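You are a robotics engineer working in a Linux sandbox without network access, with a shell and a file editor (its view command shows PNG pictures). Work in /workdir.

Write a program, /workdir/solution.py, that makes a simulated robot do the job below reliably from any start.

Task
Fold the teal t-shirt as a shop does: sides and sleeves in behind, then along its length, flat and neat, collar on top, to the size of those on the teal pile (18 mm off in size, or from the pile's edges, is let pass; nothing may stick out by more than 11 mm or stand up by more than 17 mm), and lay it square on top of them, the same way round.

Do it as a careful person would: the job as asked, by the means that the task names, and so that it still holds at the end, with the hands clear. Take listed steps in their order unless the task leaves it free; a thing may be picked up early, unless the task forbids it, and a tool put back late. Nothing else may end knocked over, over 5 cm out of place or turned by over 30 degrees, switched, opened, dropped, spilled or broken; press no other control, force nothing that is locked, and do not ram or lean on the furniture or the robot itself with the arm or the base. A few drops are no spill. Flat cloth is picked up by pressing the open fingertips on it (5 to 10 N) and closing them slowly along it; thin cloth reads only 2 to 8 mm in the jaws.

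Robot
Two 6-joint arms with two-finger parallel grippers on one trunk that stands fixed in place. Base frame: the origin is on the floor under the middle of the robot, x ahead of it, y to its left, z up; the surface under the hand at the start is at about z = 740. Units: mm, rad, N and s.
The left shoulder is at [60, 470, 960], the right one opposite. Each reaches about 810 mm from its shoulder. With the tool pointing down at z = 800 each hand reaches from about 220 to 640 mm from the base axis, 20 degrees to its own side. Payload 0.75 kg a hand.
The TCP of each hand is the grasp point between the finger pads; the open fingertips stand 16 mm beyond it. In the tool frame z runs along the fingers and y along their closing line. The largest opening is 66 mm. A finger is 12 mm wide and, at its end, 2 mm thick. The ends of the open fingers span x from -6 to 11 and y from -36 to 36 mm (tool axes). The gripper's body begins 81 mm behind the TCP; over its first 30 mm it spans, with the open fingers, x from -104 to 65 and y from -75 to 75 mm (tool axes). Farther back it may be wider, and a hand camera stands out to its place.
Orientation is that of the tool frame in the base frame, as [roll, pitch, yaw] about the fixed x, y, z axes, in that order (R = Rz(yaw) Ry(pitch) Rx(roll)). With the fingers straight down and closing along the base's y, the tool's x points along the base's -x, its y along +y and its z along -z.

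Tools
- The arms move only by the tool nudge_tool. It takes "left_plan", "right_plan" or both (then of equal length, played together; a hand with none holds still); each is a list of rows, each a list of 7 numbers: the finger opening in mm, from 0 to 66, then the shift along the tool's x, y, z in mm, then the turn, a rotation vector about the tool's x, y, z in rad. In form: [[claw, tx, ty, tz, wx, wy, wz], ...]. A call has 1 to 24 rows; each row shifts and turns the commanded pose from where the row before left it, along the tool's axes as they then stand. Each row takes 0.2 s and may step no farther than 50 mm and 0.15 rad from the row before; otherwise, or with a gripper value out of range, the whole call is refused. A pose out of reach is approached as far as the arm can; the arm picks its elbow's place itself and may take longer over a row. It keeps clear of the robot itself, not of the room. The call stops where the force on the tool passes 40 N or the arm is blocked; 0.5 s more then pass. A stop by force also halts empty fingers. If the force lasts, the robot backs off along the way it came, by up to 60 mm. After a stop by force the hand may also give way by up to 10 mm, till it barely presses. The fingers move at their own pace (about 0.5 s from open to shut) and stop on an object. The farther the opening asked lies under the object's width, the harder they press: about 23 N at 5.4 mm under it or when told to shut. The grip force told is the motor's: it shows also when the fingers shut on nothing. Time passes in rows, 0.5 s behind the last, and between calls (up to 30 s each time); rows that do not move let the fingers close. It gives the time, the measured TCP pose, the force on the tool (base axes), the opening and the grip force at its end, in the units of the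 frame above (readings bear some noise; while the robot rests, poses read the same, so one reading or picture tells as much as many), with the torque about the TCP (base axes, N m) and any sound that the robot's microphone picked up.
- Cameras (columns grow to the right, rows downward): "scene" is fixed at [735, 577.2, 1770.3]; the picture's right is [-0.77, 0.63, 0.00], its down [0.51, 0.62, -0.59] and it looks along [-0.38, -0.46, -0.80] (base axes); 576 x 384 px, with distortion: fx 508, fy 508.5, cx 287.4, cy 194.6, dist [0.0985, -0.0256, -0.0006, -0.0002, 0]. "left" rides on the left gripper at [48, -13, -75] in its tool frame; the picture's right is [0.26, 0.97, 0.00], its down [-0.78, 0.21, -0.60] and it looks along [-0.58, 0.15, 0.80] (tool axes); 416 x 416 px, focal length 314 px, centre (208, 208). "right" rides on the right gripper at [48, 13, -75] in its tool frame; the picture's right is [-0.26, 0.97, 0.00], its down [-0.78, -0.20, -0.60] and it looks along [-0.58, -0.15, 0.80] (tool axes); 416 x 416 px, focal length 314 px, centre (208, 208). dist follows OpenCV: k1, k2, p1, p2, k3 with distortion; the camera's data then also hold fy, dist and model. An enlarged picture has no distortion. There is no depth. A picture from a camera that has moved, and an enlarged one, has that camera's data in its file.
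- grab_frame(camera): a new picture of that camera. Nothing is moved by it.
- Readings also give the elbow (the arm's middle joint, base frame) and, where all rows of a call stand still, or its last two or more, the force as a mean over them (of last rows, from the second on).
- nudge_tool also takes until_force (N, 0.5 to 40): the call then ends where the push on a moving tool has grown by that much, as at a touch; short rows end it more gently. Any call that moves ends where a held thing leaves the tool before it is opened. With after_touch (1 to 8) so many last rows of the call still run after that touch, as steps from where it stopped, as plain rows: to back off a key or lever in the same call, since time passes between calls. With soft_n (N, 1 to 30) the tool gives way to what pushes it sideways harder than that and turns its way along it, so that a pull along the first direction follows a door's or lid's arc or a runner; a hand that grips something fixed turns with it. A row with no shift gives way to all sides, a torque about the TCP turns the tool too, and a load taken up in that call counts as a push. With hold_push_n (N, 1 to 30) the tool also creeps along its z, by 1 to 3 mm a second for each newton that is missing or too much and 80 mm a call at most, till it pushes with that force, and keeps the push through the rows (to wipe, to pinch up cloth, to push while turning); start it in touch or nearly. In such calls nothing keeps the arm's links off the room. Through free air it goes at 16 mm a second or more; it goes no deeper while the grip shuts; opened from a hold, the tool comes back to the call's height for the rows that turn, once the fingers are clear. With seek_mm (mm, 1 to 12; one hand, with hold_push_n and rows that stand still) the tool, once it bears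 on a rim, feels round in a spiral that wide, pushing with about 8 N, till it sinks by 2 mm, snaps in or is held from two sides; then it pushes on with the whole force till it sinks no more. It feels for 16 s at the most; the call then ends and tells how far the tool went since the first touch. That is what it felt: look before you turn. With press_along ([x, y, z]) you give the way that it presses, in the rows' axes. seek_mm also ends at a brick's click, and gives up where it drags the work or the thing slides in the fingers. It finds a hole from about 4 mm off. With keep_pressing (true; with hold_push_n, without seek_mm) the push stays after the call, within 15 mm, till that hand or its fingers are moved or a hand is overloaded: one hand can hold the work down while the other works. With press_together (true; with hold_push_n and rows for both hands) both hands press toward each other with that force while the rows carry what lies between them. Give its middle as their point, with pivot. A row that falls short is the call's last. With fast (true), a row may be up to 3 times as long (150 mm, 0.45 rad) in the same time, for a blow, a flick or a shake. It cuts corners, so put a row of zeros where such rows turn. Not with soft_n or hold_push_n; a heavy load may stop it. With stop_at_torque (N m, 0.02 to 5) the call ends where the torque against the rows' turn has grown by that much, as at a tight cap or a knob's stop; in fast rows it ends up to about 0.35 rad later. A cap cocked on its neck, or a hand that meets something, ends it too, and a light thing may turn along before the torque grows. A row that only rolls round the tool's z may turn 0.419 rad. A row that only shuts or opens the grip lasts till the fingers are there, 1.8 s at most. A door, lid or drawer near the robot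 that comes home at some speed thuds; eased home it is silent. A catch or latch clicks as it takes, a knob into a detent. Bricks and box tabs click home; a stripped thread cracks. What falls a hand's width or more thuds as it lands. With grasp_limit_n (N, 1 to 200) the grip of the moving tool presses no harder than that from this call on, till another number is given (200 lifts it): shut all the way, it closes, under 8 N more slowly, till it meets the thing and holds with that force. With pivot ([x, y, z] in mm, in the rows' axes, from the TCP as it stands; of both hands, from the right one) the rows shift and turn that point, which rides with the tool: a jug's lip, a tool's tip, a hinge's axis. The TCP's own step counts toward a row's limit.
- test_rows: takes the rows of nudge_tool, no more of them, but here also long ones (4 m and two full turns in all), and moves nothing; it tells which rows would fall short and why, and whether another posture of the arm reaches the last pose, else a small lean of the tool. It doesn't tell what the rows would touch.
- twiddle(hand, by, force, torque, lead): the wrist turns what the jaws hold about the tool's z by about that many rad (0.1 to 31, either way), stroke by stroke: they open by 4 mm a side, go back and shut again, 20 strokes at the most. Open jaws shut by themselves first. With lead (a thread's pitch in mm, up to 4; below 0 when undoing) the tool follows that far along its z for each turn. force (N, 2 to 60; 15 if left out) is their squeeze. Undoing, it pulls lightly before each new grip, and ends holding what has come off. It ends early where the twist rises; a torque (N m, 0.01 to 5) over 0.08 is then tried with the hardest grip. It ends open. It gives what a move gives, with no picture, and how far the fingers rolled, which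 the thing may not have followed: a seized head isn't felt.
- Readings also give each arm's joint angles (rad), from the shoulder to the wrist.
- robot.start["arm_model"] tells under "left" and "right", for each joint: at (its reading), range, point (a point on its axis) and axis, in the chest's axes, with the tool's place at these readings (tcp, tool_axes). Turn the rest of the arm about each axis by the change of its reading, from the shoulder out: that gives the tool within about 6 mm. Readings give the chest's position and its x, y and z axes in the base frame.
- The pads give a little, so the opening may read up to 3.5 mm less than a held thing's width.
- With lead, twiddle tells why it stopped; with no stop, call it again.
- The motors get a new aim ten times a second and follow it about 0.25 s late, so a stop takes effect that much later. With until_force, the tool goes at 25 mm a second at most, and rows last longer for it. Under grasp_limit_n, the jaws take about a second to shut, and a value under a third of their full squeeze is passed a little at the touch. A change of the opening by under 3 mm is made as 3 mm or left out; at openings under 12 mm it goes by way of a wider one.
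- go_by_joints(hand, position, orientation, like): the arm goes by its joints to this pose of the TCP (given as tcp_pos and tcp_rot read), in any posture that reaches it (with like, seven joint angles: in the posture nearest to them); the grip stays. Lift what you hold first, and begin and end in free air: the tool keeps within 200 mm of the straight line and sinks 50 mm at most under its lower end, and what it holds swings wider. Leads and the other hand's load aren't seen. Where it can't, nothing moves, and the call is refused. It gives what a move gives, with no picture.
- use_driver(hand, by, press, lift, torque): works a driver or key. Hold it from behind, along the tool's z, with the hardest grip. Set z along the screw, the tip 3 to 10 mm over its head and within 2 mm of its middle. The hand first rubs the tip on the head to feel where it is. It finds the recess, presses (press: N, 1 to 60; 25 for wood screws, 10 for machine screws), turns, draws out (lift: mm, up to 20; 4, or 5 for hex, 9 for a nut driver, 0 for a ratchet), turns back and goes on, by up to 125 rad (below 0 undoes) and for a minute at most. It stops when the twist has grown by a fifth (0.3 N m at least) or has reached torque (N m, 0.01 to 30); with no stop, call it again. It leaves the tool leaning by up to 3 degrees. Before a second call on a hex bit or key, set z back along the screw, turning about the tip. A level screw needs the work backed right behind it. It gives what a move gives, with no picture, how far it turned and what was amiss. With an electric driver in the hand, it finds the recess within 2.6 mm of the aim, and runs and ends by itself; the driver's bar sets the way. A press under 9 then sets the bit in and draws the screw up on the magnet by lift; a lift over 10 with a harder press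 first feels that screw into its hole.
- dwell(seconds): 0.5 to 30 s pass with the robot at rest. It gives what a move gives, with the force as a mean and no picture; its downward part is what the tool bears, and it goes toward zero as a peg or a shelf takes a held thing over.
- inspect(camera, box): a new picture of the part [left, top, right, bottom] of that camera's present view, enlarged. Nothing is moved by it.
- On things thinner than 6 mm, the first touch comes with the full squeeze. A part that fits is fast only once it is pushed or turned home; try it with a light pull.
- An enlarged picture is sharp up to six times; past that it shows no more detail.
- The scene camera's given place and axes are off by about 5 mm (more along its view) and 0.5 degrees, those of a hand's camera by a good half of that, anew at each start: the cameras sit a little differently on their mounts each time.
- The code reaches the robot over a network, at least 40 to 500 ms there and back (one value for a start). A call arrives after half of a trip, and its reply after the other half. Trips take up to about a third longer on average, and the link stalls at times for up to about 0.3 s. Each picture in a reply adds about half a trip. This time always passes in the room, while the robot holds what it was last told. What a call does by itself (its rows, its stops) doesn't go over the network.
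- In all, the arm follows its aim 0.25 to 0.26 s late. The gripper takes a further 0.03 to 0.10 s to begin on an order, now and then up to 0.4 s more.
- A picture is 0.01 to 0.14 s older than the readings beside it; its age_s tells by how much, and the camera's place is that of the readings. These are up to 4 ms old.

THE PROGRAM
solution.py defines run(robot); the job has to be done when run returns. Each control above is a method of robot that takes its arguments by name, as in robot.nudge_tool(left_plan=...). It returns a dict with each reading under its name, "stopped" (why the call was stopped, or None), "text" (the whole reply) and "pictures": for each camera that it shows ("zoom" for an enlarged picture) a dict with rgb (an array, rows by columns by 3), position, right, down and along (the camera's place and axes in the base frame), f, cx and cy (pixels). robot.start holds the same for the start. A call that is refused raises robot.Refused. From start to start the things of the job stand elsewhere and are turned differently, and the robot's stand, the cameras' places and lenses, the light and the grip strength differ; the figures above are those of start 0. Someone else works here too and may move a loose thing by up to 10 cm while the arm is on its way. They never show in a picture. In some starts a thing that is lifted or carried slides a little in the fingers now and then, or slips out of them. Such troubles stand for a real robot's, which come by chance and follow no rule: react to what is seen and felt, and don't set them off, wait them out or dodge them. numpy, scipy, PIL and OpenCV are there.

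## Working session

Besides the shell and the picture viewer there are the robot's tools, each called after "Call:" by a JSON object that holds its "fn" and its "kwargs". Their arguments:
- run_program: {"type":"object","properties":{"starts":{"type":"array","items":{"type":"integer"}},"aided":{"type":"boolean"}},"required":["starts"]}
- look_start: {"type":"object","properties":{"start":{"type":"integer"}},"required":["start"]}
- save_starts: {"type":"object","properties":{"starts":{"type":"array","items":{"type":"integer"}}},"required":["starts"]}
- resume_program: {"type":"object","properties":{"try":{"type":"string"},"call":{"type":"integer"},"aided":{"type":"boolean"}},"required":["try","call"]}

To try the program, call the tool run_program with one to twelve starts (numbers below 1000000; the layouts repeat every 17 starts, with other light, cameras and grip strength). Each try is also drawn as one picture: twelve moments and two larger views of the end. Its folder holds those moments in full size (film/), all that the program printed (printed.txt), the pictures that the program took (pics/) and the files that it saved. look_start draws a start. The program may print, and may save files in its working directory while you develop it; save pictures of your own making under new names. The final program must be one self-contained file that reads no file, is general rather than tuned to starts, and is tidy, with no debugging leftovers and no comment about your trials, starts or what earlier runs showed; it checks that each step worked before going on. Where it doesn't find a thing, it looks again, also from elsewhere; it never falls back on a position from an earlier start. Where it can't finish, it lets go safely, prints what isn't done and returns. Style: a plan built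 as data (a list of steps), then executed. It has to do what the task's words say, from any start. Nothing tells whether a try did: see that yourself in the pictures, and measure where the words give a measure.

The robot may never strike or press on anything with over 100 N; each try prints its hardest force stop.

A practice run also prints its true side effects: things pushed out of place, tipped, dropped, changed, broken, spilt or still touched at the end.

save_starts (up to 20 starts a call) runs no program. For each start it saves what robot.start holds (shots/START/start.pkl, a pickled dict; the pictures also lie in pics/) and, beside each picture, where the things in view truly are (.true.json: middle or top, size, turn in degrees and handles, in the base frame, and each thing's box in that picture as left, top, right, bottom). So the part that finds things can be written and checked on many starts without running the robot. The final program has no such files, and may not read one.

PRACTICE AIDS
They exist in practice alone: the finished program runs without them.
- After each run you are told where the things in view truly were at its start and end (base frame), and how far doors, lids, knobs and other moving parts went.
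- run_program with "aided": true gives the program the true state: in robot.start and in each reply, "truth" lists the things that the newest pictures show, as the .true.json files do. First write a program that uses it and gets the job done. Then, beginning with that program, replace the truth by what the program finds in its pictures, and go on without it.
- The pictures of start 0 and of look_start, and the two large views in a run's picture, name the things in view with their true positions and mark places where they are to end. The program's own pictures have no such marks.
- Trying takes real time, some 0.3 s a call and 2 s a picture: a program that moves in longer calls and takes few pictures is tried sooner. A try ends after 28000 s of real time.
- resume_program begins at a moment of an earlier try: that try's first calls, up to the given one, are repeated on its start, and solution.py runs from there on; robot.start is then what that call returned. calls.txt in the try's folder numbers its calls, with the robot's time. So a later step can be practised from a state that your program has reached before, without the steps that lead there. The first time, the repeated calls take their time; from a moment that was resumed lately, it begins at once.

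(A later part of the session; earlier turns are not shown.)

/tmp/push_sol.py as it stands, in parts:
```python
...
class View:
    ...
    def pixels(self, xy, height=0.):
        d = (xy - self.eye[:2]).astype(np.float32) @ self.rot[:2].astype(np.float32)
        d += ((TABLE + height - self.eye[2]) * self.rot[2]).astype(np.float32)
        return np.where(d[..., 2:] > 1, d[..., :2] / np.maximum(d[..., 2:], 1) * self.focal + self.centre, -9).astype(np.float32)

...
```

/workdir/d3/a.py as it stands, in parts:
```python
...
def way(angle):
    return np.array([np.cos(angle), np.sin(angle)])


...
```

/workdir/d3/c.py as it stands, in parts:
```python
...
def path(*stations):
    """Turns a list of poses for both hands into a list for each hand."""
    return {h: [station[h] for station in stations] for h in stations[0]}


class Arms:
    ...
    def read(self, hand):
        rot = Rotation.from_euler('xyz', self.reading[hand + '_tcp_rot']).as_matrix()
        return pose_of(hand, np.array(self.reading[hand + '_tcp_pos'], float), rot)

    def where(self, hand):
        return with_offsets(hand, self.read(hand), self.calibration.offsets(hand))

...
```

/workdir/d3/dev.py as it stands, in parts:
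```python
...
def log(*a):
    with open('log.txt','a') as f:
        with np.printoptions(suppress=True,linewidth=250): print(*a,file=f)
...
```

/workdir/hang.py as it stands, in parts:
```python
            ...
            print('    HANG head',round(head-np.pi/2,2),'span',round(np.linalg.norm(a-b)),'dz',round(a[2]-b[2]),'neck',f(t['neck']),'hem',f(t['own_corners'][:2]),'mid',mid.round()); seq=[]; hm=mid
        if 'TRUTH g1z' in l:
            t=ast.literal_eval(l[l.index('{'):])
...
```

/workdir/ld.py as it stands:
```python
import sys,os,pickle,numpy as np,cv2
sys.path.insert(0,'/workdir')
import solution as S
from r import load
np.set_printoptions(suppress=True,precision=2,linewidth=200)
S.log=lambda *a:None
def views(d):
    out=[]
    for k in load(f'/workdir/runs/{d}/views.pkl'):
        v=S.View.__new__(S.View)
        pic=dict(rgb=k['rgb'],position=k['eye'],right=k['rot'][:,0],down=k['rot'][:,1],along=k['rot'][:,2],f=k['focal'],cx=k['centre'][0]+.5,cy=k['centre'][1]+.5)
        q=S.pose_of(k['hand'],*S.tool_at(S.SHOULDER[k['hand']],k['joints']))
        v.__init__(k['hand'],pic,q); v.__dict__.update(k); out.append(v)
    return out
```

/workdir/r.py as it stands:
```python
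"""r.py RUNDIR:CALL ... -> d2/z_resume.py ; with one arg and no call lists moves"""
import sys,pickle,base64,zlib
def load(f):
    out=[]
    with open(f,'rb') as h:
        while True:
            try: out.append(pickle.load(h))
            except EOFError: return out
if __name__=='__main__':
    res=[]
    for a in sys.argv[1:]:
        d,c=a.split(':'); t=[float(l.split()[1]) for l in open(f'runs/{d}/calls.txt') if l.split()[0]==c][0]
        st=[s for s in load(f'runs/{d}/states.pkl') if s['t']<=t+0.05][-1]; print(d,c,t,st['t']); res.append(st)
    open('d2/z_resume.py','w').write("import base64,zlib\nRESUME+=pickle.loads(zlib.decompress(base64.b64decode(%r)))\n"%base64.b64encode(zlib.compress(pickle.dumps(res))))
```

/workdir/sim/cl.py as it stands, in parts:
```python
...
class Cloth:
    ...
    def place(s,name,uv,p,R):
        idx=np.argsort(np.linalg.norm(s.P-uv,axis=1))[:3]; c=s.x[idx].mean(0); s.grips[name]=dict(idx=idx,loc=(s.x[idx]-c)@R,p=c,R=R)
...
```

View /tmp/a.png

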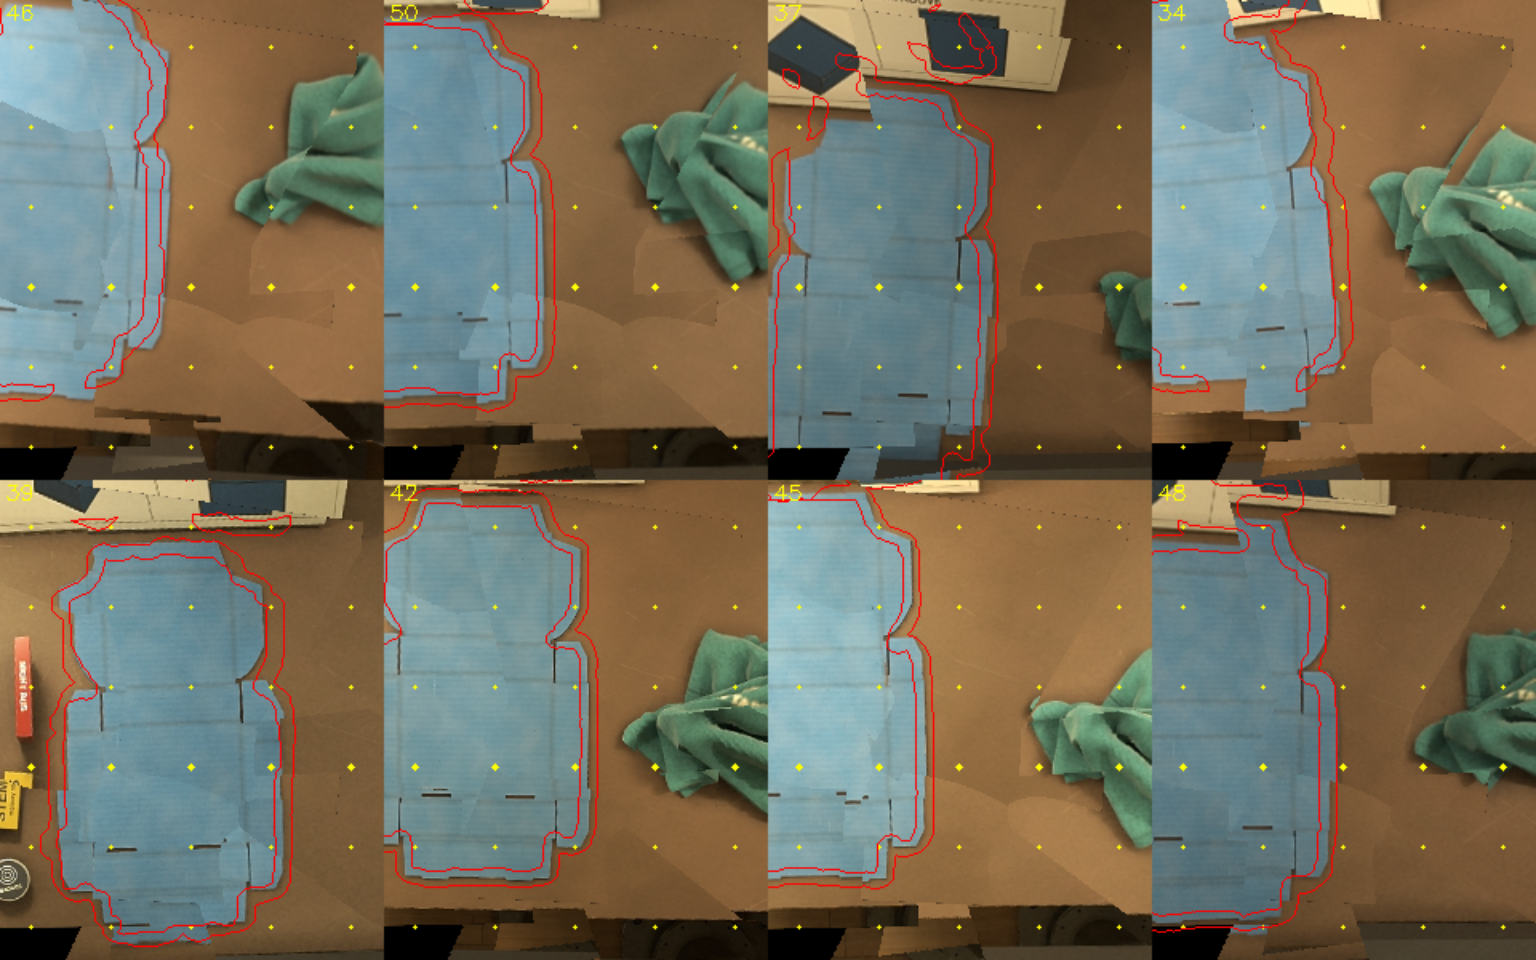

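```bash
cd /workdir; grep -n "STEP lay it flat" -A40 runs/023_start35/log.txt | cut -c1-330; sed -n 93,175p runs/023_start36/log.txt | cut -c1-250
```

```text
69:STEP lay it flat by its hem
70-TAKE left [303. 146.] -1.58 0 [302.92 145.9  756.    -0.    -0.    -1.58]
71-TAKE right [ 301. -164.] 1.56 0 [ 301.08 -164.1   756.      0.      0.      1.56]
72- t 139.4   | l [301. 154. 846.] [-0.   -0.04 -1.45] err [-1.  4.  2.] F [-0.8, 2.2, 0.0] gap 34.0 | r [ 302. -170.  844.] [-0.    0.04  1.44] err [ 1. -2. -0.] F [-2.3, -1.1, 0.4] gap 34.0
73- t 140.9   | l [303. 146. 780.] [ 0.   -0.01 -1.57] err [ 2. -2.  6.] F [0.0, -0.8, 2.0] gap 34.0 | r [ 304. -164.  779.] [0.01 0.01 1.56] err [5. 3. 5.] F [0.3, 0.7, 1.1] gap 34.0
74- t 148.1   | l [301. 145. 759.] [ 0.01 -0.01 -1.58] err [ 2. -6.  5.] F [-0.6, 1.4, 8.2] gap 1.9 | r [ 299. -165.  757.] [0.01 0.01 1.57] err [5. 5. 3.] F [-0.2, 0.3, 7.7] gap 4.1
75-   pinch miss left [-2.2 -1.3  2.6] gap 1.9
76-   pinch miss right [-1.4 -0.4  0.6] gap 4.1
77-PAIR [300.2  -9.9] 309.1 1.567
78- t 153.2 stopped in row 20 (left hand): the held thing left the tool; the commanded pose is now the measured one  | l [ 635.  161. 1236.] [ 0.88 -0.78 -1.59] err [-82.   3.  21.] F [0.2, 0.0, 1.3] gap 0.8 | r [ 636. -173. 1230.] [0.83 0.73 1.55] err [-63.  -0.  12.] F [0.9, 0.4, 0.3] gap 3.8
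79-TROUBLE lay it flat by its hem stopped in row 20 (left hand): the held thing left the tool; the commanded pose is now the measured one
80- t 154.8   | r [ 639. -171. 1221.] [0.83 0.74 1.55] err [  4.   2. -10.] F [5.9, 3.1, 3.7] gap 65.9
81- t 156.3   | r [ 640. -173. 1307.] [1.14 0.88 1.54] err [  5.  -0. -13.] F [3.4, 1.6, 1.6] gap 65.9
82- t 159.7   | r [ 364. -329. 1058.] [0.38 0.18 0.43] err [ 4.  1. -2.] F [1.2, 0.5, 0.4] gap 65.9
83- t 165.4   | l [ 363.   91. 1031.] [ 0.25 -0.3  -0.9 ] err [ 1. -3. -5.] F [2.1, -2.8, 0.8] gap 0.8
84- t 167.5   | l [384. 186. 839.] [ 0.32 -0.27 -0.72] err [ 4. -4.  9.] F [0.8, -0.1, 0.7] gap 0.8
85- t 169.3   | l [384. 187. 837.] [ 0.32 -0.27 -0.72] err [ 4. -3.  7.] F [0.6, -0.8, 0.7] gap 65.6
86- t 170.9   | l [377. 191. 951.] [ 0.3  -0.26 -0.72] err [-3.  1. -9.] F [-0.7, -0.5, -0.9] gap 65.6
87- t 175.6   | l [ 338.  230. 1167.] [-0.01 -0.85  1.3 ] err [-2. -1. -6.] F [1.2, 0.3, -1.7] gap 65.6 | r [ 338. -154. 1172.] [ 0.01  0.85 -1.31] err [-1. -4. -2.] F [-1.5, -1.0, -2.5] gap 65.9
88-  view 23 left
89-  view 24 right
90- t 178.3   | l [ 470.  226. 1148.] [ 0.23 -0.87  1.16] err [-7. -4.  1.] F [-1.5, 0.1, -0.8] gap 65.6 | r [ 472. -150. 1148.] [ 0.23  0.87 -1.17] err [-4.  1.  0.] F [-2.8, -1.3, -2.3] gap 65.9
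91-  view 25 left
92-  view 26 right
93-  TRUTH {'centre': [655.0, -154.0, 768.0], 'corners': [[592.0, -97.0, 741.0], [556.0, -270.0, 744.0], [753.0, -219.0, 749.0], [748.0, -18.0, 745.0]], 'top_z': 838.0, 'own_corners': [[668.0, -160.0, 764.0], [556.0, -260.0, 742.0], [758.0, -130.0, 759.0], [701.0, -7.0, 741.0]], 'lies_open': 0.21, 'neck': [576.0, -209.0, 747.0]}
94-STEP take the shirt by a corner
95-TROUBLE take the shirt by a corner the shirt lies out of reach
96- t 183.3   | l [ 471.  226. 1149.] [ 0.23 -0.88  1.16] err [-6. -5.  2.] F [-1.9, 0.1, -1.8] gap 65.9 | r [ 473. -150. 1149.] [ 0.23  0.87 -1.17] err [-3.  0.  1.] F [-2.3, 0.5, -0.5] gap 65.9
97- t 184.7   | l [ 472.  228. 1241.] [ 0.23 -0.88  1.15] err [-5. -2.  4.] F [-3.8, 0.6, -2.9] gap 65.9 | r [ 473. -150. 1238.] [ 0.24  0.87 -1.16] err [-4. -0.  0.] F [-4.4, -1.2, -3.4] gap 65.9
98- t 188.6   | l [ 361.  329. 1062.] [ 0.37 -0.18 -0.42] err [ 1. -1.  2.] F [2.4, -0.5, 0.1] gap 65.9 | r [ 360. -329. 1061.] [0.37 0.18 0.42] err [0. 2. 1.] F [2.8, 0.3, 0.7] gap 65.9
99- t 192.8   | l [ 335.  231. 1173.] [ 0.   -0.86  1.29] err [-5.  1. -1.] F [-1.7, -0.1, -1.5] gap 65.9 | r [ 336. -155. 1173.] [ 0.01  0.85 -1.3 ] err [-4. -4. -1.] F [-2.1, -2.3, -0.7] gap 65.9
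100-  view 27 left
101-  view 28 right
102- t 195.5   | l [ 470.  229. 1148.] [ 0.23 -0.87  1.16] err [-6. -1.  0.] F [-3.6, 0.5, -1.6] gap 65.9 | r [ 472. -151. 1149.] [ 0.23  0.87 -1.17] err [-5. -1.  2.] F [-2.6, -0.8, -0.8] gap 65.9
103-  view 29 left
104-  view 30 right
105-  TRUTH {'centre': [655.0, -154.0, 768.0], 'corners': [[592.0, -97.0, 741.0], [556.0, -270.0, 744.0], [753.0, -219.0, 749.0], [748.0, -18.0, 745.0]], 'top_z': 838.0, 'own_corners': [[668.0, -160.0, 764.0], [556.0, -260.0, 742.0], [758.0, -130.0, 759.0], [701.0, -7.0, 741.0]], 'lies_open': 0.21, 'neck': [576.0, -209.0, 747.0]
106-STEP take the shirt by a corner
107-TROUBLE take the shirt by a corner the shirt lies out of reach
108-HOME None [ 450.52828979 -518.93933105    0.54678888]
109-  TRUTH {'centre': [655.0, -154.0, 768.0], 'corners': [[592.0, -97.0, 741.0], [556.0, -270.0, 744.0], [753.0, -219.0, 749.0], [748.0, -18.0, 745.0]], 'top_z': 838.0, 'own_corners': [[668.0, -160.0, 764.0], [556.0, -260.0, 742.0], [758.0, -130.0, 759.0], [701.0, -7.0, 741.0]], 'lies_open': 0.21, 'neck': [576.0, -209.0, 747.0]
TROUBLE lay it flat by its hem the shirt lies face down
 t 156.3   | l [ 473.  203. 1150.] [ 0.22 -0.87  1.16] err [-4. -3.  2.] F [-2.8, 0.1, -1.6] gap 65.7 | r [ 473. -177. 1150.] [ 0.23  0.88 -1.17] err [-3. -2.  3.] F [-0.9, -1.0, -0.3] gap 65.9
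 t 157.4   | l [ 474.  202. 1240.] [ 0.22 -0.87  1.16] err [-2. -3.  3.] F [-4.0, 1.4, -3.1] gap 65.7 | r [ 472. -180. 1239.] [ 0.22  0.88 -1.16] err [-5. -4.  2.] F [-3.8, -0.2, -2.8] gap 65.9
 t 161.1   | l [ 360.  327. 1065.] [ 0.36 -0.17 -0.43] err [ 0. -3.  5.] F [2.3, -1.3, 0.7] gap 65.7 | r [ 359. -332. 1064.] [0.36 0.18 0.43] err [-1. -2.  4.] F [2.0, 0.9, 1.7] gap 65.9
 t 165.1   | l [ 337.  231. 1176.] [-0.   -0.85  1.3 ] err [-3.  1.  3.] F [-2.6, 0.6, -2.5] gap 65.7 | r [ 336. -157. 1173.] [-0.    0.86 -1.31] err [-3. -6. -1.] F [-2.6, -0.8, -2.6] gap 65.9
  view 27 left
  view 28 right
 t 166.8   | l [ 470.  228. 1152.] [ 0.22 -0.86  1.17] err [-6. -3.  4.] F [-3.4, 1.0, -1.5] gap 65.7 | r [ 471. -152. 1148.] [ 0.22  0.88 -1.16] err [-5. -2.  0.] F [-3.1, -0.9, -1.6] gap 65.9
  view 29 left
  view 30 right
  TRUTH {'centre': [490.0, 7.0, 745.0], 'corners': [[235.0, -149.0, 751.0], [619.0, -218.0, 754.0], [667.0, 187.0, 759.0], [265.0, 204.0, 742.0]], 'top_z': 774.0, 'own_corners': [[265.0, 204.0, 742.0], [234.0, -144.0, 741.0], [576.0, -195.0, 741.0], 
STEP take the shirt by a corner
 t 170.3   | l [ 254. -115.  929.] [-0.09 -0.79  1.35] err [-6. -0. -4.] F [-1.5, 3.2, -0.2] gap 65.7 | r [ 386. -277. 1034.] [ 0.05  1.22 -1.23] err [-2.  1.  7.] F [0.6, 1.6, 1.2] gap 65.9
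 t 171.1   | l [ 253. -115.  929.] [-0.09 -0.79  1.35] err [-6. -0. -4.] F [-1.0, 3.0, 0.4] gap 65.7
  view 31 left
 t 176.8   | l [ 255. -120.  847.] [-0.3  -0.47 -1.64] err [-3.  1.  0.] F [-1.4, 0.9, 0.8] gap 43.7
 t 178.8   | l [ 257. -119.  772.] [-0.35 -0.39 -2.27] err [-1.  3.  1.] F [-2.6, 4.8, 1.3] gap 43.7
 t 180.9   | l [ 261. -128.  759.] [-0.34 -0.42 -2.27] err [ 1. -3.  3.] F [-0.8, 0.5, 6.7] gap 3.1
   pinch miss left [ 3.9 -0.7  5.6] gap 3.1
STEP take the opposite corner
 t 185.9   | l [ 319. -116. 1349.] [ 0.62 -1.37 -1.16] err [-1. -5. -6.] F [-1.5, 4.4, -4.3] gap 2.9 | r [ 382. -326. 1031.] [ 0.05  1.22 -1.24] err [-5.  1.  4.] F [-1.2, 0.4, 0.5] gap 65.9
 t 191.5   | l [ 363.  150. 1158.] [ 0.27 -0.27 -0.8 ] err [-1. -6. -2.] F [2.3, -2.7, 1.0] gap 2.9 | r [ 383. -251. 1020.] [ 0.04  1.18 -1.24] err [-3.  1.  6.] F [0.4, -0.6, 1.2] gap 65.9
 t 194.0   | l [400. 387. 966.] [ 0.39 -0.1  -0.24] err [-0. -3.  6.] F [0.7, -0.2, 1.2] gap 2.9 | r [ 361. -102.  998.] [ 0.04  0.93 -1.29] err [-4. -3.  3.] F [-1.4, -2.0, -1.0] gap 65.9
 t 194.7   | r [ 361. -102.  998.] [ 0.04  0.93 -1.29] err [-3. -2.  3.] F [-1.7, -2.0, -1.3] gap 65.9
  view 32 right
 t 200.4   | r [324.  40. 841.] [0.   0.03 1.47] err [-2. -1.  3.] F [-2.2, -5.1, 0.4] gap 44.1
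 t 201.5   | r [324.  49. 783.] [0.01 0.01 1.59] err [1. 2. 9.] F [1.1, 1.7, -0.1] gap 44.1
 t 208.7   | r [329.  49. 758.] [0.02 0.02 1.6 ] err [5. 4. 7.] F [-1.7, -4.3, 8.7] gap 6.5
   pinch miss right [ 3.5 -0.9  1.8] gap 6.5
 t 210.7   | l [399. 389. 964.] [ 0.39 -0.09 -0.24] err [-1. -1.  4.] F [1.5, 0.1, -0.3] gap 65.9
 t 211.6   | l [397. 389. 996.] [ 0.37 -0.09 -0.24] err [-3. -1. -4.] F [-1.2, 0.3, -1.0] gap 65.9
 t 217.0   | r [ 339.   58. 1142.] [0.31 0.56 1.15] err [ -4.   3. -15.] F [3.0, 6.3, 2.4] gap 3.6 | l [ 387.  324. 1035.] [ 0.05 -1.21  1.21] err [-0. -4.  7.] F [0.6, -0.2, 0.9] gap 65.9
 t 219.4   | r [ 323.  111. 1344.] [0.62 1.38 1.15] err [  3.   1. -11.] F [2.2, 2.5, 2.4] gap 3.6 | l [ 387.  324. 1034.] [ 0.05 -1.21  1.21] err [-1. -4.  7.] F [0.8, -0.3, 0.1] gap 65.9
 t 224.9   | r [ 364. -150. 1152.] [0.26 0.28 0.8 ] err [-0.  6. -8.] F [3.1, 2.0, 1.2] gap 3.6 | l [ 386.  252. 1020.] [ 0.04 -1.17  1.23] err [ 0. -0.  6.] F [0.4, -0.1, 0.7] gap 65.9
 t 227.1   | r [ 399. -389.  962.] [0.39 0.11 0.23] err [-1.  1.  2.] F [0.0, 0.4, 0.4] gap 3.6 | l [364. 102. 996.] [ 0.03 -0.92  1.27] err [-1.  2.  1.] F [-2.3, 1.9, -0.3] gap 65.9
 t 227.8   | l [364. 102. 995.] [ 0.04 -0.92  1.27] err [-1.  2. -0.] F [-2.4, 1.3, 0.5] gap 65.9
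  view 33 left
 t 233.4   | l [349. -37. 831.] [ 0.    0.01 -1.55] err [ 3.  4. -0.] F [-3.2, 6.2, 0.1] gap 43.9
 t 234.4   | l [351. -40. 777.] [ 0.01  0.01 -1.56] err [4. 1. 3.] F [0.6, 0.5, 1.4] gap 43.9
 t 246.3   | l [349. -43. 756.] [ 0.02 -0.   -1.56] err [ 7. -2.  1.] F [1.0, 1.0, 7.9] gap 4.2
   pinch miss left [ 1.6  0.6 -0. ] gap 4.2
 t 247.9   | l [342. -38. 883.] [ 0.01  0.01 -1.56] err [  0.   4. -13.] F [0.2, 1.4, -1.2] gap 4.2 | r [ 378. -353. 1069.] [0.35 0.15 0.36] err [ -2.  -3. -11.] F [-0.5, 0.2, -2.3] gap 3.6
STEP take both sleeves
 t 253.3   | l [528. 357. 931.] [ 0.38 -0.1  -0.24] err [-6. -3.  4.] F [-4.2, -0.4, -0.3] gap 4.0 | r [ 525. -125.  923.] [0.31 0.24 0.64] err [-8.  5. -3.] F [-4.2, -2.8, -1.2] gap 3.6
 t 254.2   | l [585. 355. 874.] [ 0.38 -0.09 -0.22] err [-5. -5.  4.] F [-2.5, -0.2, -0.7] gap 4.0 | r [ 583. -126.  866.] [0.32 0.22 0.58] err [-7.  4. -4.] F [-4.3, -2.9, -0.2] gap 3.6
 t 260.2   | r [ 358.  -78. 1040.] [ 0.05  0.93 -1.27] err [ 2.  1. -6.] F [2.6, 2.0, -0.8] gap 65.9
  view 34 right
 t 261.9   | r [ 502. -152.  992.] [ 0.05  0.93 -1.28] err [-5. -2. -3.] F [-3.0, -0.9, -0.5] gap 65.9
  view 35 right
 t 266.2   | r [596. -71. 768.] [0.73 0.03 0.04] err [-1. -1. -2.] F [-4.4, -3.8, 2.4] gap 44.1
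 t 268.4   | r [600. -62. 761.] [0.77 0.05 0.03] err [4. 7. 5.] F [-2.5, -2.4, 9.1] gap 3.6
   pinch miss right [-2.4  6.3  9.9] gap 3.6
 t 273.6   | l [ 358.  307. 1049.] [ 0.05 -0.93  1.26] err [ 2. -2.  4.] F [1.4, -0.5, 0.4] gap 65.9
  view 36 left
 t 277.6  SHORT | l [509.  20. 856.] [ 0.5  -0.38 -0.3 ] err [-3.  6.  4.] F [-2.2, 2.8, 0.3] gap 44.1
   NOTE left hand out of reach, approached as far as the arm can: row 16 (row 16: the arm would meet the other arm; short by 3.0 mm and 0.017 rad)
 t 278.5  SHORT | l [517.  10. 849.] [ 0.51 -0.36 -0.36] err [-5. 15.  9.] F [-1.7, 2.8, 0.6] gap 44.1
   NOTE left hand out of reach, approached as far as the arm can: row 1 (row 1: the arm would meet the other arm; short by 11.0 mm and 0.052 rad)
 t 279.2  SHORT | l [517.   9. 849.] [ 0.51 -0.36 -0.36] err [-14.  33.  50.] F [-2.8, 2.8, 1.0] gap 44.1
   NOTE left hand out of reach, approached as far as the arm can: row 1 (row 1: the arm would meet the other arm; short by 49.0 mm and 0.14 rad)
 t 280.0  SHORT | l [517.   9. 849.] [ 0.52 -0.36 -0.36] err [-11.  21.  44.] F [-1.3, 2.1, 0.7] gap 44.1
   NOTE left hand out of reach, approached as far as the arm can: row 1 (row 1: the arm would meet the other arm; short by 36.0 mm and 0.052 rad)
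 t 280.7  SHORT | l [517.   9. 849.] [ 0.52 -0.36 -0.36] err [-11.  21.  44.] F [-1.7, 1.7, 0.8] gap 44.1
   NOTE left hand out of reach, approached as far as the arm can: row 1 (row 1: the arm would meet the other arm; short by 38.0 mm and 0.052 rad)
 t 281.5  SHORT | l [517.   9. 849.] [ 0.52 -0.36 -0.36] err [-11.  21.  44.] F [-2.2, 1.1, 0.4] gap 44.1
   NOTE left hand out of reach, approached as far as the arm can: row 1 (row 1: the arm would meet the other arm; short by 35.0 mm and 0.052 rad)
TROUBLE take both sleeves a hand fell short of its aim
STEP start over
 t 283.3   | l [518.   9. 849.] [ 0.52 -0.36 -0.36] err [-8.  9.  9.] F [-2.8, 2.1, 0.4] gap 65.9
 t 284.4   | l [515.  13. 920.] [ 0.49 -0.35 -0.37] err [-11.  13. -11.] F [0.0, -0.2, -1.7] gap 65.9
 t 286.8   | l [ 354.  346. 1056.] [ 0.33 -0.23 -0.41] err [-6. 17. -4.] F [1.3, -1.0, 0.7] gap 65.9
 t 292.2   | r [ 336.   66. 1220.] [0.41 0.79 1.09] err [-2.  0. -6.] F [-3.0, -5.9, -4.3] gap 2.9
 t 295.0   | r [381. 190. 828.] [0.34 0.69 1.12] err [ 1.  0. -2.] F [-1.4, -2.7, -0.6] gap 2.9
 t 296.9   | r [382. 192. 828.] [0.34 0.7  1.12] err [ 2.  3. -2.] F [0.2, 0.1, 1.2] gap 65.9
 t 298.3   | r [380. 191. 938.] [0.37 0.77 1.12] err [ -0.   1. -22.] F [2.5, 7.2, -0.7] gap 65.9
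 t 303.1   | l [ 337.  256. 1175.] [-0.03 -0.92  1.33] err [-2. 25.  1.] F [-2.0, 0.2, -1.6] gap 65.9 | r [ 341. -151. 1164.] [-0.01  0.85 -1.31] err [ 2.  0. -9.] F [2.3, 0.5, -0.1] gap 65.9
  view 37 left
  view 38 right
 t 304.6   | l [ 473.  240. 1144.] [ 0.2  -0.91  1.21] err [-3. 10. -4.] F [-2.8, 0.9, -2.3] gap 65.9 | r [ 472. -153. 1139.] [ 0.21  0.87 -1.17] err [-4. -2. -8.] F [-2.1, -2.3, -0.9] gap 65.9
  view 39 left
  view 40 right
  TRUTH {'centre': [339.0, 107.0, 767.0], 'corners': [[230.0, 13.0, 743.0], [365.0, -21.0, 757.0], [449.0, 171.0, 750.0], [348.0, 266.0, 743.0]], 'top_z': 831.0, 'own_corners': [[228.0, 25.0, 742.0], [278.0, 74.0, 742.0], [364.0, 132.0, 741.0], [444.
HOME None [ 468.00003052 -450.00006104    0.46364759]
```

```bash
cd /workdir; grep -h "pinch miss\|STEP\|TROUBLE" runs/023_start*/log.txt | awk '/STEP/{s=$0} /pinch miss/{print s, $3, $NF}' | sort | awk '{k=$0; sub(/ [^ ]*$/,"",k); a[k]=a[k]" "$NF} END{for(k in a) print k, a[k]}' | sort; grep -h "TROUBLE" runs/02[0-3]*/log.txt runs/01[89]*/log.txt | cut -c1-150 | sort | uniq -c
```

```text
STEP fold the shirt along its length onto the pile left  5.7 6.2 6.5 6.6 6.6 6.8 7.0 7.2 8.0
STEP fold the shirt along its length onto the pile right  5.5 6.4 6.7 7.1 7.2 7.2 7.9 8.7 9.0
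STEP lay it flat by its hem left  1.9 2.6 2.7 3.1 3.2 3.5 3.7 3.7 3.9 4.0 4.2 4.2 4.3
STEP lay it flat by its hem right  3.0 3.3 3.3 3.4 3.4 3.6 3.6 3.6 3.7 3.9 4.0 4.0 4.1
STEP start over right  5.5 7.6 9.6
STEP take both sleeves left  3.8
STEP take both sleeves right  3.1 3.1 3.4 3.5 3.6 3.6 3.6 4.2 4.6 4.9 5.0 5.1 5.3 5.6
STEP take the opposite corner left  4.2 6.1
STEP take the opposite corner right  2.2 2.7 2.8 2.9 3.4 3.4 4.0 4.2 4.4 4.8 5.0 5.1 5.3 6.5
STEP take the shirt by a corner left  2.5 2.6 2.7 2.9 3.1 3.1 3.1 3.2 3.6 4.2 4.2 4.6 4.7 5.3
STEP tuck in the first side and sleeve left  2.9 3.5 3.7 4.2 4.2 4.4 5.1 5.3 5.4 5.7 5.9
STEP tuck in the first side and sleeve right  2.6 2.6 2.7 2.7 2.8 2.9 3.6 3.6 3.7 3.8 4.0
STEP tuck in the second side and sleeve left  0.0 2.0 2.0 4.3 4.3 4.4 4.5 4.6 4.8 4.8 4.8 5.3 5.6
STEP tuck in the second side and sleeve right  4.0 4.0 4.2 4.2 4.2 4.2 4.4 4.5 4.6 4.7
      3 TROUBLE check the folded shirt test of the start over
      1 TROUBLE fold the shirt along its length onto the pile a hand fell short of its aim
      1 TROUBLE fold the shirt along its length onto the pile the cloth does not lie where it was laid
      2 TROUBLE fold the shirt along its length onto the pile the fingers did not get the cloth
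      1 TROUBLE lay it flat by its hem stopped in row 20 (left hand): the held thing left the tool; the commanded pose is now the measured one
      1 TROUBLE lay it flat by its hem the shirt does not lie flat
      1 TROUBLE lay it flat by its hem the shirt lies face down
      1 TROUBLE lay the shirt out by its sleeves stopped in row 11 (left hand): the held thing left the tool; the commanded pose is now the measured one
      2 TROUBLE slide the pile back the pile is not back in its place
      2 TROUBLE slide the pile within reach the pile did not come near enough
      1 TROUBLE take both sleeves a hand fell short of its aim
      2 TROUBLE take the shirt by a corner the shirt lies out of reach
      1 TROUBLE tuck in the first side and sleeve the first side is not tucked in well
      1 TROUBLE tuck in the second side and sleeve the second side is not tucked in well
```

```bash
cd /workdir; ls runs/023_start34 | head -40; grep -n "PAT" -B4 -A3 runs/023_start34/log.txt | cut -c1-260 | head -60; tail -n 30 runs/023_start34/calls.txt | cut -c1-200; grep -h "STEP take both sleeves" -A8 runs/023_*/log.txt | grep -B1 "pinch miss" | cut -c1-100
```

```text
calls.txt
f0.png
f1.png
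film
film.png
g1.png
g1h.png
g1z.png
g2.png
g2z.png
log.txt
m0.png
m2.png
m4.png
m5.png
p.png
p_1.png
p_2.png
p_3.png
p_4.png
p_5.png
p_6.png
pics
printed.txt
sl.png
solution.py
views.pkl
214- t 363.4   | l [ 299.  -20. 1007.] [ 0.19 -0.9  -1.36] err [  2.  -3. -13.] F [0.0, 0.2, -0.9] gap 66.0
215- t 367.0   | r [ 317. -323.  834.] [0.14 0.29 1.13] err [3. 9. 2.] F [0.0, 0.2, 1.1] gap 29.9 | l [ 361.  326. 1058.] [ 0.36 -0.18 -0.45] err [ 1. -4. -2.] F [2.2, -1.2, 0.1] gap 66.0
216- t 368.7   | r [ 317. -322.  822.] [0.14 0.29 1.13] err [  2.  10. -10.] F [0.4, 0.8, 1.5] gap 29.9
217- t 369.9   | r [ 310. -325.  884.] [0.11 0.28 1.14] err [ -5.   8. -19.] F [-0.4, -0.2, -0.9] gap 29.9
218:PAT (-90, -58)
219-  SLAB [386.0, -239.0, 771.0] -69.0
220-  SLAB [398.0, -237.0, 750.0] -70.0
221-  TRUTH {'centre': [383.0, -243.0, 797.0], 'corners': [[248.0, -211.0, 795.0], [311.0, -359.0, 797.0], [512.0, -311.0, 804.0], [420.0, -98.0, 801.0]], 'top_z': 826.0, 'own_corners': [[460.0, -151.0, 787.0], [509.0, -296.0, 785.0], [426.0, -216.0, 790.0], [
222- t 372.2   | r [ 278. -217.  825.] [0.13 0.29 1.14] err [ 4.  7. -8.] F [0.9, 0.1, 1.0] gap 29.9 | l [ 361.  326. 1058.] [ 0.36 -0.17 -0.44] err [ 1. -4. -2.] F [2.5, -1.1, 0.4] gap 66.0
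223- t 373.9   | r [ 278. -215.  813.] [0.14 0.29 1.13] err [  4.   7. -20.] F [0.5, -0.1, 2.5] gap 29.9
224- t 375.2   | r [ 273. -222.  871.] [0.12 0.27 1.13] err [ -1.   1. -31.] F [0.2, 0.1, -0.2] gap 29.9
225:PAT (-90, 58)
226-  SLAB [386.0, -239.0, 771.0] -69.0
227-  SLAB [398.0, -237.0, 750.0] -70.0
228-  TRUTH {'centre': [383.0, -243.0, 797.0], 'corners': [[248.0, -210.0, 794.0], [311.0, -359.0, 797.0], [512.0, -311.0, 804.0], [420.0, -98.0, 801.0]], 'top_z': 825.0, 'own_corners': [[460.0, -151.0, 787.0], [509.0, -296.0, 785.0], [426.0, -216.0, 790.0], [
229- t 377.8   | r [ 442. -277.  812.] [0.13 0.29 1.14] err [  1.   9. -21.] F [-2.0, -0.3, 5.5] gap 29.9 | l [ 361.  327. 1057.] [ 0.36 -0.17 -0.44] err [ 1. -3. -3.] F [1.1, -0.9, -0.4] gap 66.0
230- t 379.4   | r [ 442. -277.  811.] [0.13 0.3  1.14] err [  2.   9. -22.] F [-2.1, -0.7, 8.0] gap 29.8
231- t 380.7   | r [ 438. -280.  864.] [0.1  0.27 1.14] err [ -3.   5. -38.] F [0.3, 0.4, -2.0] gap 29.9
232:PAT (45, -58)
233-  SLAB [386.0, -239.0, 771.0] -69.0
234-  SLAB [398.0, -237.0, 750.0] -70.0
235-  TRUTH {'centre': [384.0, -242.0, 796.0], 'corners': [[248.0, -210.0, 795.0], [316.0, -362.0, 799.0], [517.0, -307.0, 803.0], [420.0, -98.0, 801.0]], 'top_z': 821.0, 'own_corners': [[460.0, -150.0, 787.0], [511.0, -293.0, 785.0], [427.0, -215.0, 788.0], [
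236- t 383.0   | r [ 404. -170.  810.] [0.13 0.29 1.14] err [  3.   7. -22.] F [-0.6, -0.5, 6.5] gap 29.9 | l [ 360.  327. 1057.] [ 0.36 -0.17 -0.44] err [ 0. -3. -3.] F [0.6, -0.4, 0.6] gap 66.0
237- t 384.7   | r [ 404. -169.  810.] [0.13 0.29 1.13] err [  3.   7. -22.] F [-1.7, -2.0, 8.3] gap 29.9
238- t 386.0   | r [ 397. -176.  859.] [0.11 0.27 1.14] err [ -4.   1. -43.] F [0.3, 0.1, -2.0] gap 29.9
239:PAT (45, 58)
240-  SLAB [386.0, -239.0, 771.0] -69.0
241-  SLAB [398.0, -237.0, 750.0] -70.0
242-  TRUTH {'centre': [384.0, -242.0, 796.0], 'corners': [[248.0, -209.0, 795.0], [317.0, -362.0, 799.0], [518.0, -307.0, 802.0], [419.0, -97.0, 801.0]], 'top_z': 819.0, 'own_corners': [[460.0, -150.0, 786.0], [511.0, -293.0, 785.0], [427.0, -215.0, 787.0], [
165 383.0 s nudge_tool
166 384.7 s nudge_tool
167 386.0 s nudge_tool
168 386.3 s grab_frame
169 392.2 s nudge_tool
170 393.5 s nudge_tool
171 393.9 s grab_frame
172 394.7 s grab_frame
173 395.4 s inspect
174 400.0 s nudge_tool
175 401.0 s nudge_tool
176 403.6 s nudge_tool
177 405.7 s nudge_tool
178 406.7 s nudge_tool
179 408.6 s nudge_tool
180 412.6 s nudge_tool
181 412.9 s grab_frame
182 414.0 s grab_frame
183 419.5 s nudge_tool
184 420.6 s nudge_tool
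185 423.1 s nudge_tool
186 425.1 s nudge_tool
187 426.2 s nudge_tool
188 428.0 s nudge_tool
189 431.6 s nudge_tool
190 432.0 s grab_frame
191 433.2 s grab_frame
192 439.3 s nudge_tool
193 440.5 s nudge_tool
194 440.8 s grab_frame
 t 103.5   | r [367.   3. 761.] [0.01 0.02 0.58] err [11.  5.  9.] F [0.7, -1.6, 7.6] gap 3.6
   pinch miss right [ 2.2 -0.3  4.8] gap 3.6
--
 t 109.5   | r [359.   4. 756.] [0.02 0.01 0.55] err [8. 4. 2.] F [1.0, -1.8, 7.7] gap 4.6
   pinch miss right [2.5 1.4 0.5] gap 4.6
--
 t 89.0   | r [406. -14. 756.] [0.02 0.02 0.61] err [4. 4. 3.] F [-0.4, -1.1, 9.4] gap 3.4
   pinch miss right [ 1.9 -1.1  0.4] gap 3.4
--
 t 91.5   | r [372.  11. 756.] [0.02 0.01 0.53] err [ 7.  6. -0.] F [-1.2, -3.1, 8.0] gap 3.1
   pinch miss right [3.5 0.8 0.2] gap 3.1
--
 t 94.0   | r [355.  18. 759.] [0.02 0.01 0.55] err [9. 3. 5.] F [2.6, 1.2, 8.6] gap 4.9
   pinch miss right [ 3.9 -0.3  3.2] gap 4.9
--
 t 107.0   | r [377.   3. 755.] [0.02 0.02 0.6 ] err [6. 5. 2.] F [0.3, -1.6, 10.4] gap 3.5
   pinch miss right [ 3.1 -0.6 -0.8] gap 3.5
--
 t 120.6   | r [354.   2. 758.] [0.01 0.01 0.57] err [4. 7. 3.] F [-1.1, -1.7, 8.2] gap 5.1
   pinch miss right [1.9 1.2 2.2] gap 5.1
--
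 t 113.6   | r [361.   7. 760.] [0.02 0.02 0.6 ] err [8. 4. 8.] F [-0.6, -2.3, 8.9] gap 5.0
   pinch miss right [1.3 0.3 3.6] gap 5.0
--
 t 97.1   | r [331.  12. 757.] [0.01 0.02 0.52] err [7. 3. 5.] F [-0.5, -2.6, 8.3] gap 5.3
   pinch miss right [ 2.  -0.1  1.2] gap 5.3
--
 t 87.5   | r [370.   7. 757.] [0.02 0.02 0.59] err [8. 5. 6.] F [0.2, 0.6, 9.5] gap 3.1
   pinch miss right [1.6 0.6 1.4] gap 3.1
--
 t 107.8   | r [361.  19. 758.] [0.01 0.02 0.55] err [5. 6. 5.] F [3.8, 3.6, 8.9] gap 3.6
   pinch miss right [1.8 1.3 1.9] gap 3.6
--
 t 96.2   | r [353.   6. 757.] [0.02 0.02 0.57] err [8. 3. 3.] F [0.2, -1.4, 8.0] gap 5.6
   pinch miss right [ 2.3 -0.8  0.8] gap 5.6
```

```bash
cd /workdir; cat > /tmp/s1.py <<'E'
import re,os,ast,numpy as np
def spin(v,a):
    c,s=np.cos(a),np.sin(a); return np.array([v[0]*c-v[1]*s,v[0]*s+v[1]*c])
for d in sorted(os.listdir('runs')):
    if not d.startswith('023'): continue
    L=open(f'runs/{d}/log.txt').read().split('\n'); out=[]
    for i,l in enumerate(L):
        if l.startswith('STEP') and ('pile' in l or 'over' in l): out.append('\n   '+l[5:28])
        if l.startswith('PILE'):
            p=np.array(l[l.index('[')+1:l.index(']')].split(),float); sl=[]
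            for m in L[i+1:i+4]:
                if 'SLAB' in m: sl.append((np.array(ast.literal_eval(m[m.index('['):m.index(']')+1])),np.radians(float(m.split(']')[1])+90)))
            if len(sl)==2:
                sl.sort(key=lambda s:-s[0][2]); t,b=sl
                out.append(f'fit{spin(p[:2]-t[0][:2],-t[1]).round().astype(int)}{p[2]-t[1]:+.2f} low{spin((b[0]-t[0])[:2],-t[1]).round().astype(int)}{b[1]-t[1]:+.2f} |')
        if l.startswith('HOME'): out.append('\n   '+l)
    print(d,*out)
E
python3 /tmp/s1.py | cut -c1-260
```

```text
023_start34 
   slide the pile within r fit[-8 -4]-0.00 low[11 -3]-0.03 | fit[-5  4]-0.02 low[9 0]-0.09 | fit[-6 -2]-0.02 low[12 -2]-0.02 | 
   fold the shirt along it fit[-10  -2]+0.08 low[12 -2]-0.02 | 
   slide the pile back fit[-10   0]+0.06 low[11  2]-0.03 | fit[-11  -8]+0.05 low[11 -5]-0.02 | 
   HOME [ 522.42889404 -532.85827637   -0.16392397] [ 512.01379395 -525.28009033   -0.13638288]
023_start35 
   HOME None [ 450.52828979 -518.93933105    0.54678888]
023_start36 
   start over 
   HOME None [ 468.00003052 -450.00006104    0.46364759]
023_start37 
   slide the pile within r 
   fold the shirt along it fit[ -5 -13]-0.06 low[12  1]-0.03 | fit[  0 -14]-0.06 low[12  1]-0.03 | 
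   slide the pile back fit[ -2 -15]-0.04 low[5 6]-0.02 | 
   HOME [ 408.1656189  -642.51416016   -0.44484549] [ 393.65719604 -635.25073242   -0.53489783]
023_start39 
   slide the pile within r 
   fold the shirt along it 
   start over 
   HOME [ 417.38595581 -682.62432861   -0.23951789] [ 408.45370483 -676.06402588   -0.29054914]
023_start41 
   slide the pile within r fit[-10  -3]-0.03 low[10  0]-0.05 | fit[-8 -3]-0.04 low[13  4]-0.05 | 
   fold the shirt along it fit[-13  -1]-0.05 low[13  4]-0.05 | 
   slide the pile back fit[-14  -6]-0.04 low[11  2]-0.02 | 
   HOME [ 390.43859863 -412.06015015   -0.26740512] [ 379.83309937 -412.1227417    -0.33587787]
023_start42 
   slide the pile within r fit[1 1]-0.01 low[8 7]-0.05 | fit[0 0]+0.01 low[7 2]-0.03 | fit[ 0 -3]-0.01 low[11  3]-0.05 | 
   fold the shirt along it fit[-2  0]+0.01 low[11  3]-0.05 | fit[ 0 -1]+0.02 low[11  3]-0.05 | 
   slide the pile back fit[ 1 -1]+0.00 low[10  9]-0.05 | fit[ 1 -1]+0.01 low[ 8 -8]-0.02 | 
   HOME [ 483.0249939  -500.31369019   -0.39104156] [ 482.94274902 -503.06008911   -0.25227315]
023_start44 
   slide the pile within r fit[-3  0]-0.00 low[13 10]-0.03 | fit[1 1]-0.01 low[ 9 -2]-0.07 | fit[-1 -1]+0.00 low[13 -3]-0.02 | 
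   fold the shirt along it fit[-8  4]+0.02 low[13 -3]-0.02 | 
   start over fit[-1  0]+0.00 low[11  1]+0.00 | fit[-1 -1]+0.01 low[16 -1]+0.00 | 
   HOME [ 501.31692505 -443.99554443    0.17064275] [ 509.09521484 -448.89486694    0.21552023]
023_start45 
   slide the pile within r fit[-3 -1]-0.00 low[8 8]-0.03 | fit[-4 -1]-0.00 low[6 6]-0.05 | fit[-3 -3]-0.03 low[11  3]-0.07 | 
   fold the shirt along it fit[-13   1]+0.01 low[11  3]-0.07 | 
   slide the pile back fit[-11   0]+0.02 low[10  9]-0.07 | fit[-13  -1]+0.01 low[ 6 -8]-0.03 | 
   HOME [ 446.09796143 -386.66046143   -0.41800708] [ 436.83761597 -384.49234009   -0.2705243 ]
023_start46 
   slide the pile within r fit[4 4]+0.01 low[12  6]-0.03 | fit[ 5 -1]+0.00 low[ 7 -3]-0.07 | 
   fold the shirt along it 
   slide the pile back fit[8 2]-0.09 low[16 37]+0.03 | fit[10  3]-0.07 low[ 0 39]+0.02 | fit[9 1]-0.05 low[ 1 38]+0.02 | fit[8 2]-0.04 low[ 0 12]+0.00 | 
   HOME [ 548.49890137 -499.39004517    0.08295584] [ 553.24420166 -500.38006592    0.11617669]
023_start48 
   slide the pile within r fit[-3 -4]-0.01 low[7 8]-0.05 | fit[-2 -1]+0.00 low[9 1]-0.05 | fit[-3 -3]-0.01 low[12 -1]-0.02 | 
   fold the shirt along it fit[-9 -6]+0.01 low[12 -1]-0.02 | 
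   start over fit[-5 -2]+0.01 low[5 1]+0.00 | fit[-4 -4]+0.01 low[ 6 -2]+0.00 | 
   HOME [ 507.93475342 -546.43060303   -0.47943224] [ 503.94213867 -552.09265137   -0.35698854]
023_start50 
   start over 
   HOME None [ 493.64324951 -499.01263428    0.49934677]
```

```bash
cd /workdir; cat > /tmp/h1.py <<'E'
import sys,re,os,ast; sys.path.insert(0,'/workdir')
from ld import *
ims=[]
for d in sorted(os.listdir('runs')):
    if not d.startswith('023'): continue
    L=open(f'runs/{d}/log.txt').read().split('\n'); V=None
    for l in L:
        if l.startswith('PACKET g1'): place=np.array(l[l.index('[')+1:l.index(']')].split(),float)
        if 'TRUTH g1z' in l: top=ast.literal_eval(l[l.index('{'):])['top_z']
        if l.startswith('SIDE') and 'left' in l:
            V=V or views(d); v=V[int(l.split()[1])]
            lengths,heights=np.arange(-140,141,2.),np.arange(-20,140,1.)
            xy=place[:2]+lengths[:,None]*S.way(place[2])
            px=np.array([v.pixels(xy,h) for h in heights])
            col=cv2.remap(v.colours,px,None,cv2.INTER_LINEAR); clear=cv2.remap(v.clear,px,None,cv2.INTER_NEAREST)>0
            rgb=cv2.remap(np.ascontiguousarray(v.rgb),px,None,cv2.INTER_LINEAR)
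            teal=(col[...,0]<-0.1)&(col[...,1]<0.1)
            teal=cv2.morphologyEx(teal.astype('u1'),cv2.MORPH_OPEN,np.ones((3,3),'u1'))>0
            prof=np.where(teal.any(0),heights[len(heights)-1-teal[::-1].argmax(0)],0); low=np.where(teal.any(0),heights[teal.argmax(0)],0)
            print(d,top,prof.max()+740,'diff',prof.max()+740-top,'median',np.median(prof[30:110])+740,'low',np.median(low[40:100]),v.eye.round())
            rgb[teal&~(cv2.erode(teal.astype('u1'),np.ones((3,3)))>0)]=(255,0,0); rgb[int(top-740+20),::4]=(0,0,255)
            ims.append(cv2.resize(rgb[::-1],(564,320)))
while len(ims)%3: ims.append(ims[0]*0)
cv2.imwrite('/tmp/a.png',np.vstack([np.hstack(ims[k:k+3]) for k in range(0,len(ims),3)])[...,::-1])
E
python3 /tmp/h1.py
```

```text
023_start34 826.0 823.0 diff -3.0 median 820.0 low -20.0 [270.  69. 819.]
023_start37 825.0 814.0 diff -11.0 median 811.0 low -20.0 [288.  63. 823.]
023_start39 817.0 814.0 diff -3.0 median 812.0 low -20.0 [297.  55. 819.]
023_start41 821.0 810.0 diff -11.0 median 809.0 low -20.0 [321.  70. 821.]
023_start42 821.0 816.0 diff -5.0 median 813.0 low -20.0 [307.  67. 818.]
023_start44 826.0 824.0 diff -2.0 median 811.0 low -20.0 [284.  66. 819.]
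023_start45 819.0 808.0 diff -11.0 median 806.0 low -20.0 [314.  89. 822.]
023_start46 823.0 819.0 diff -4.0 median 815.0 low 36.0 [290.  72. 818.]
023_start48 827.0 805.0 diff -22.0 median 803.0 low -20.0 [277.  73. 823.]
```

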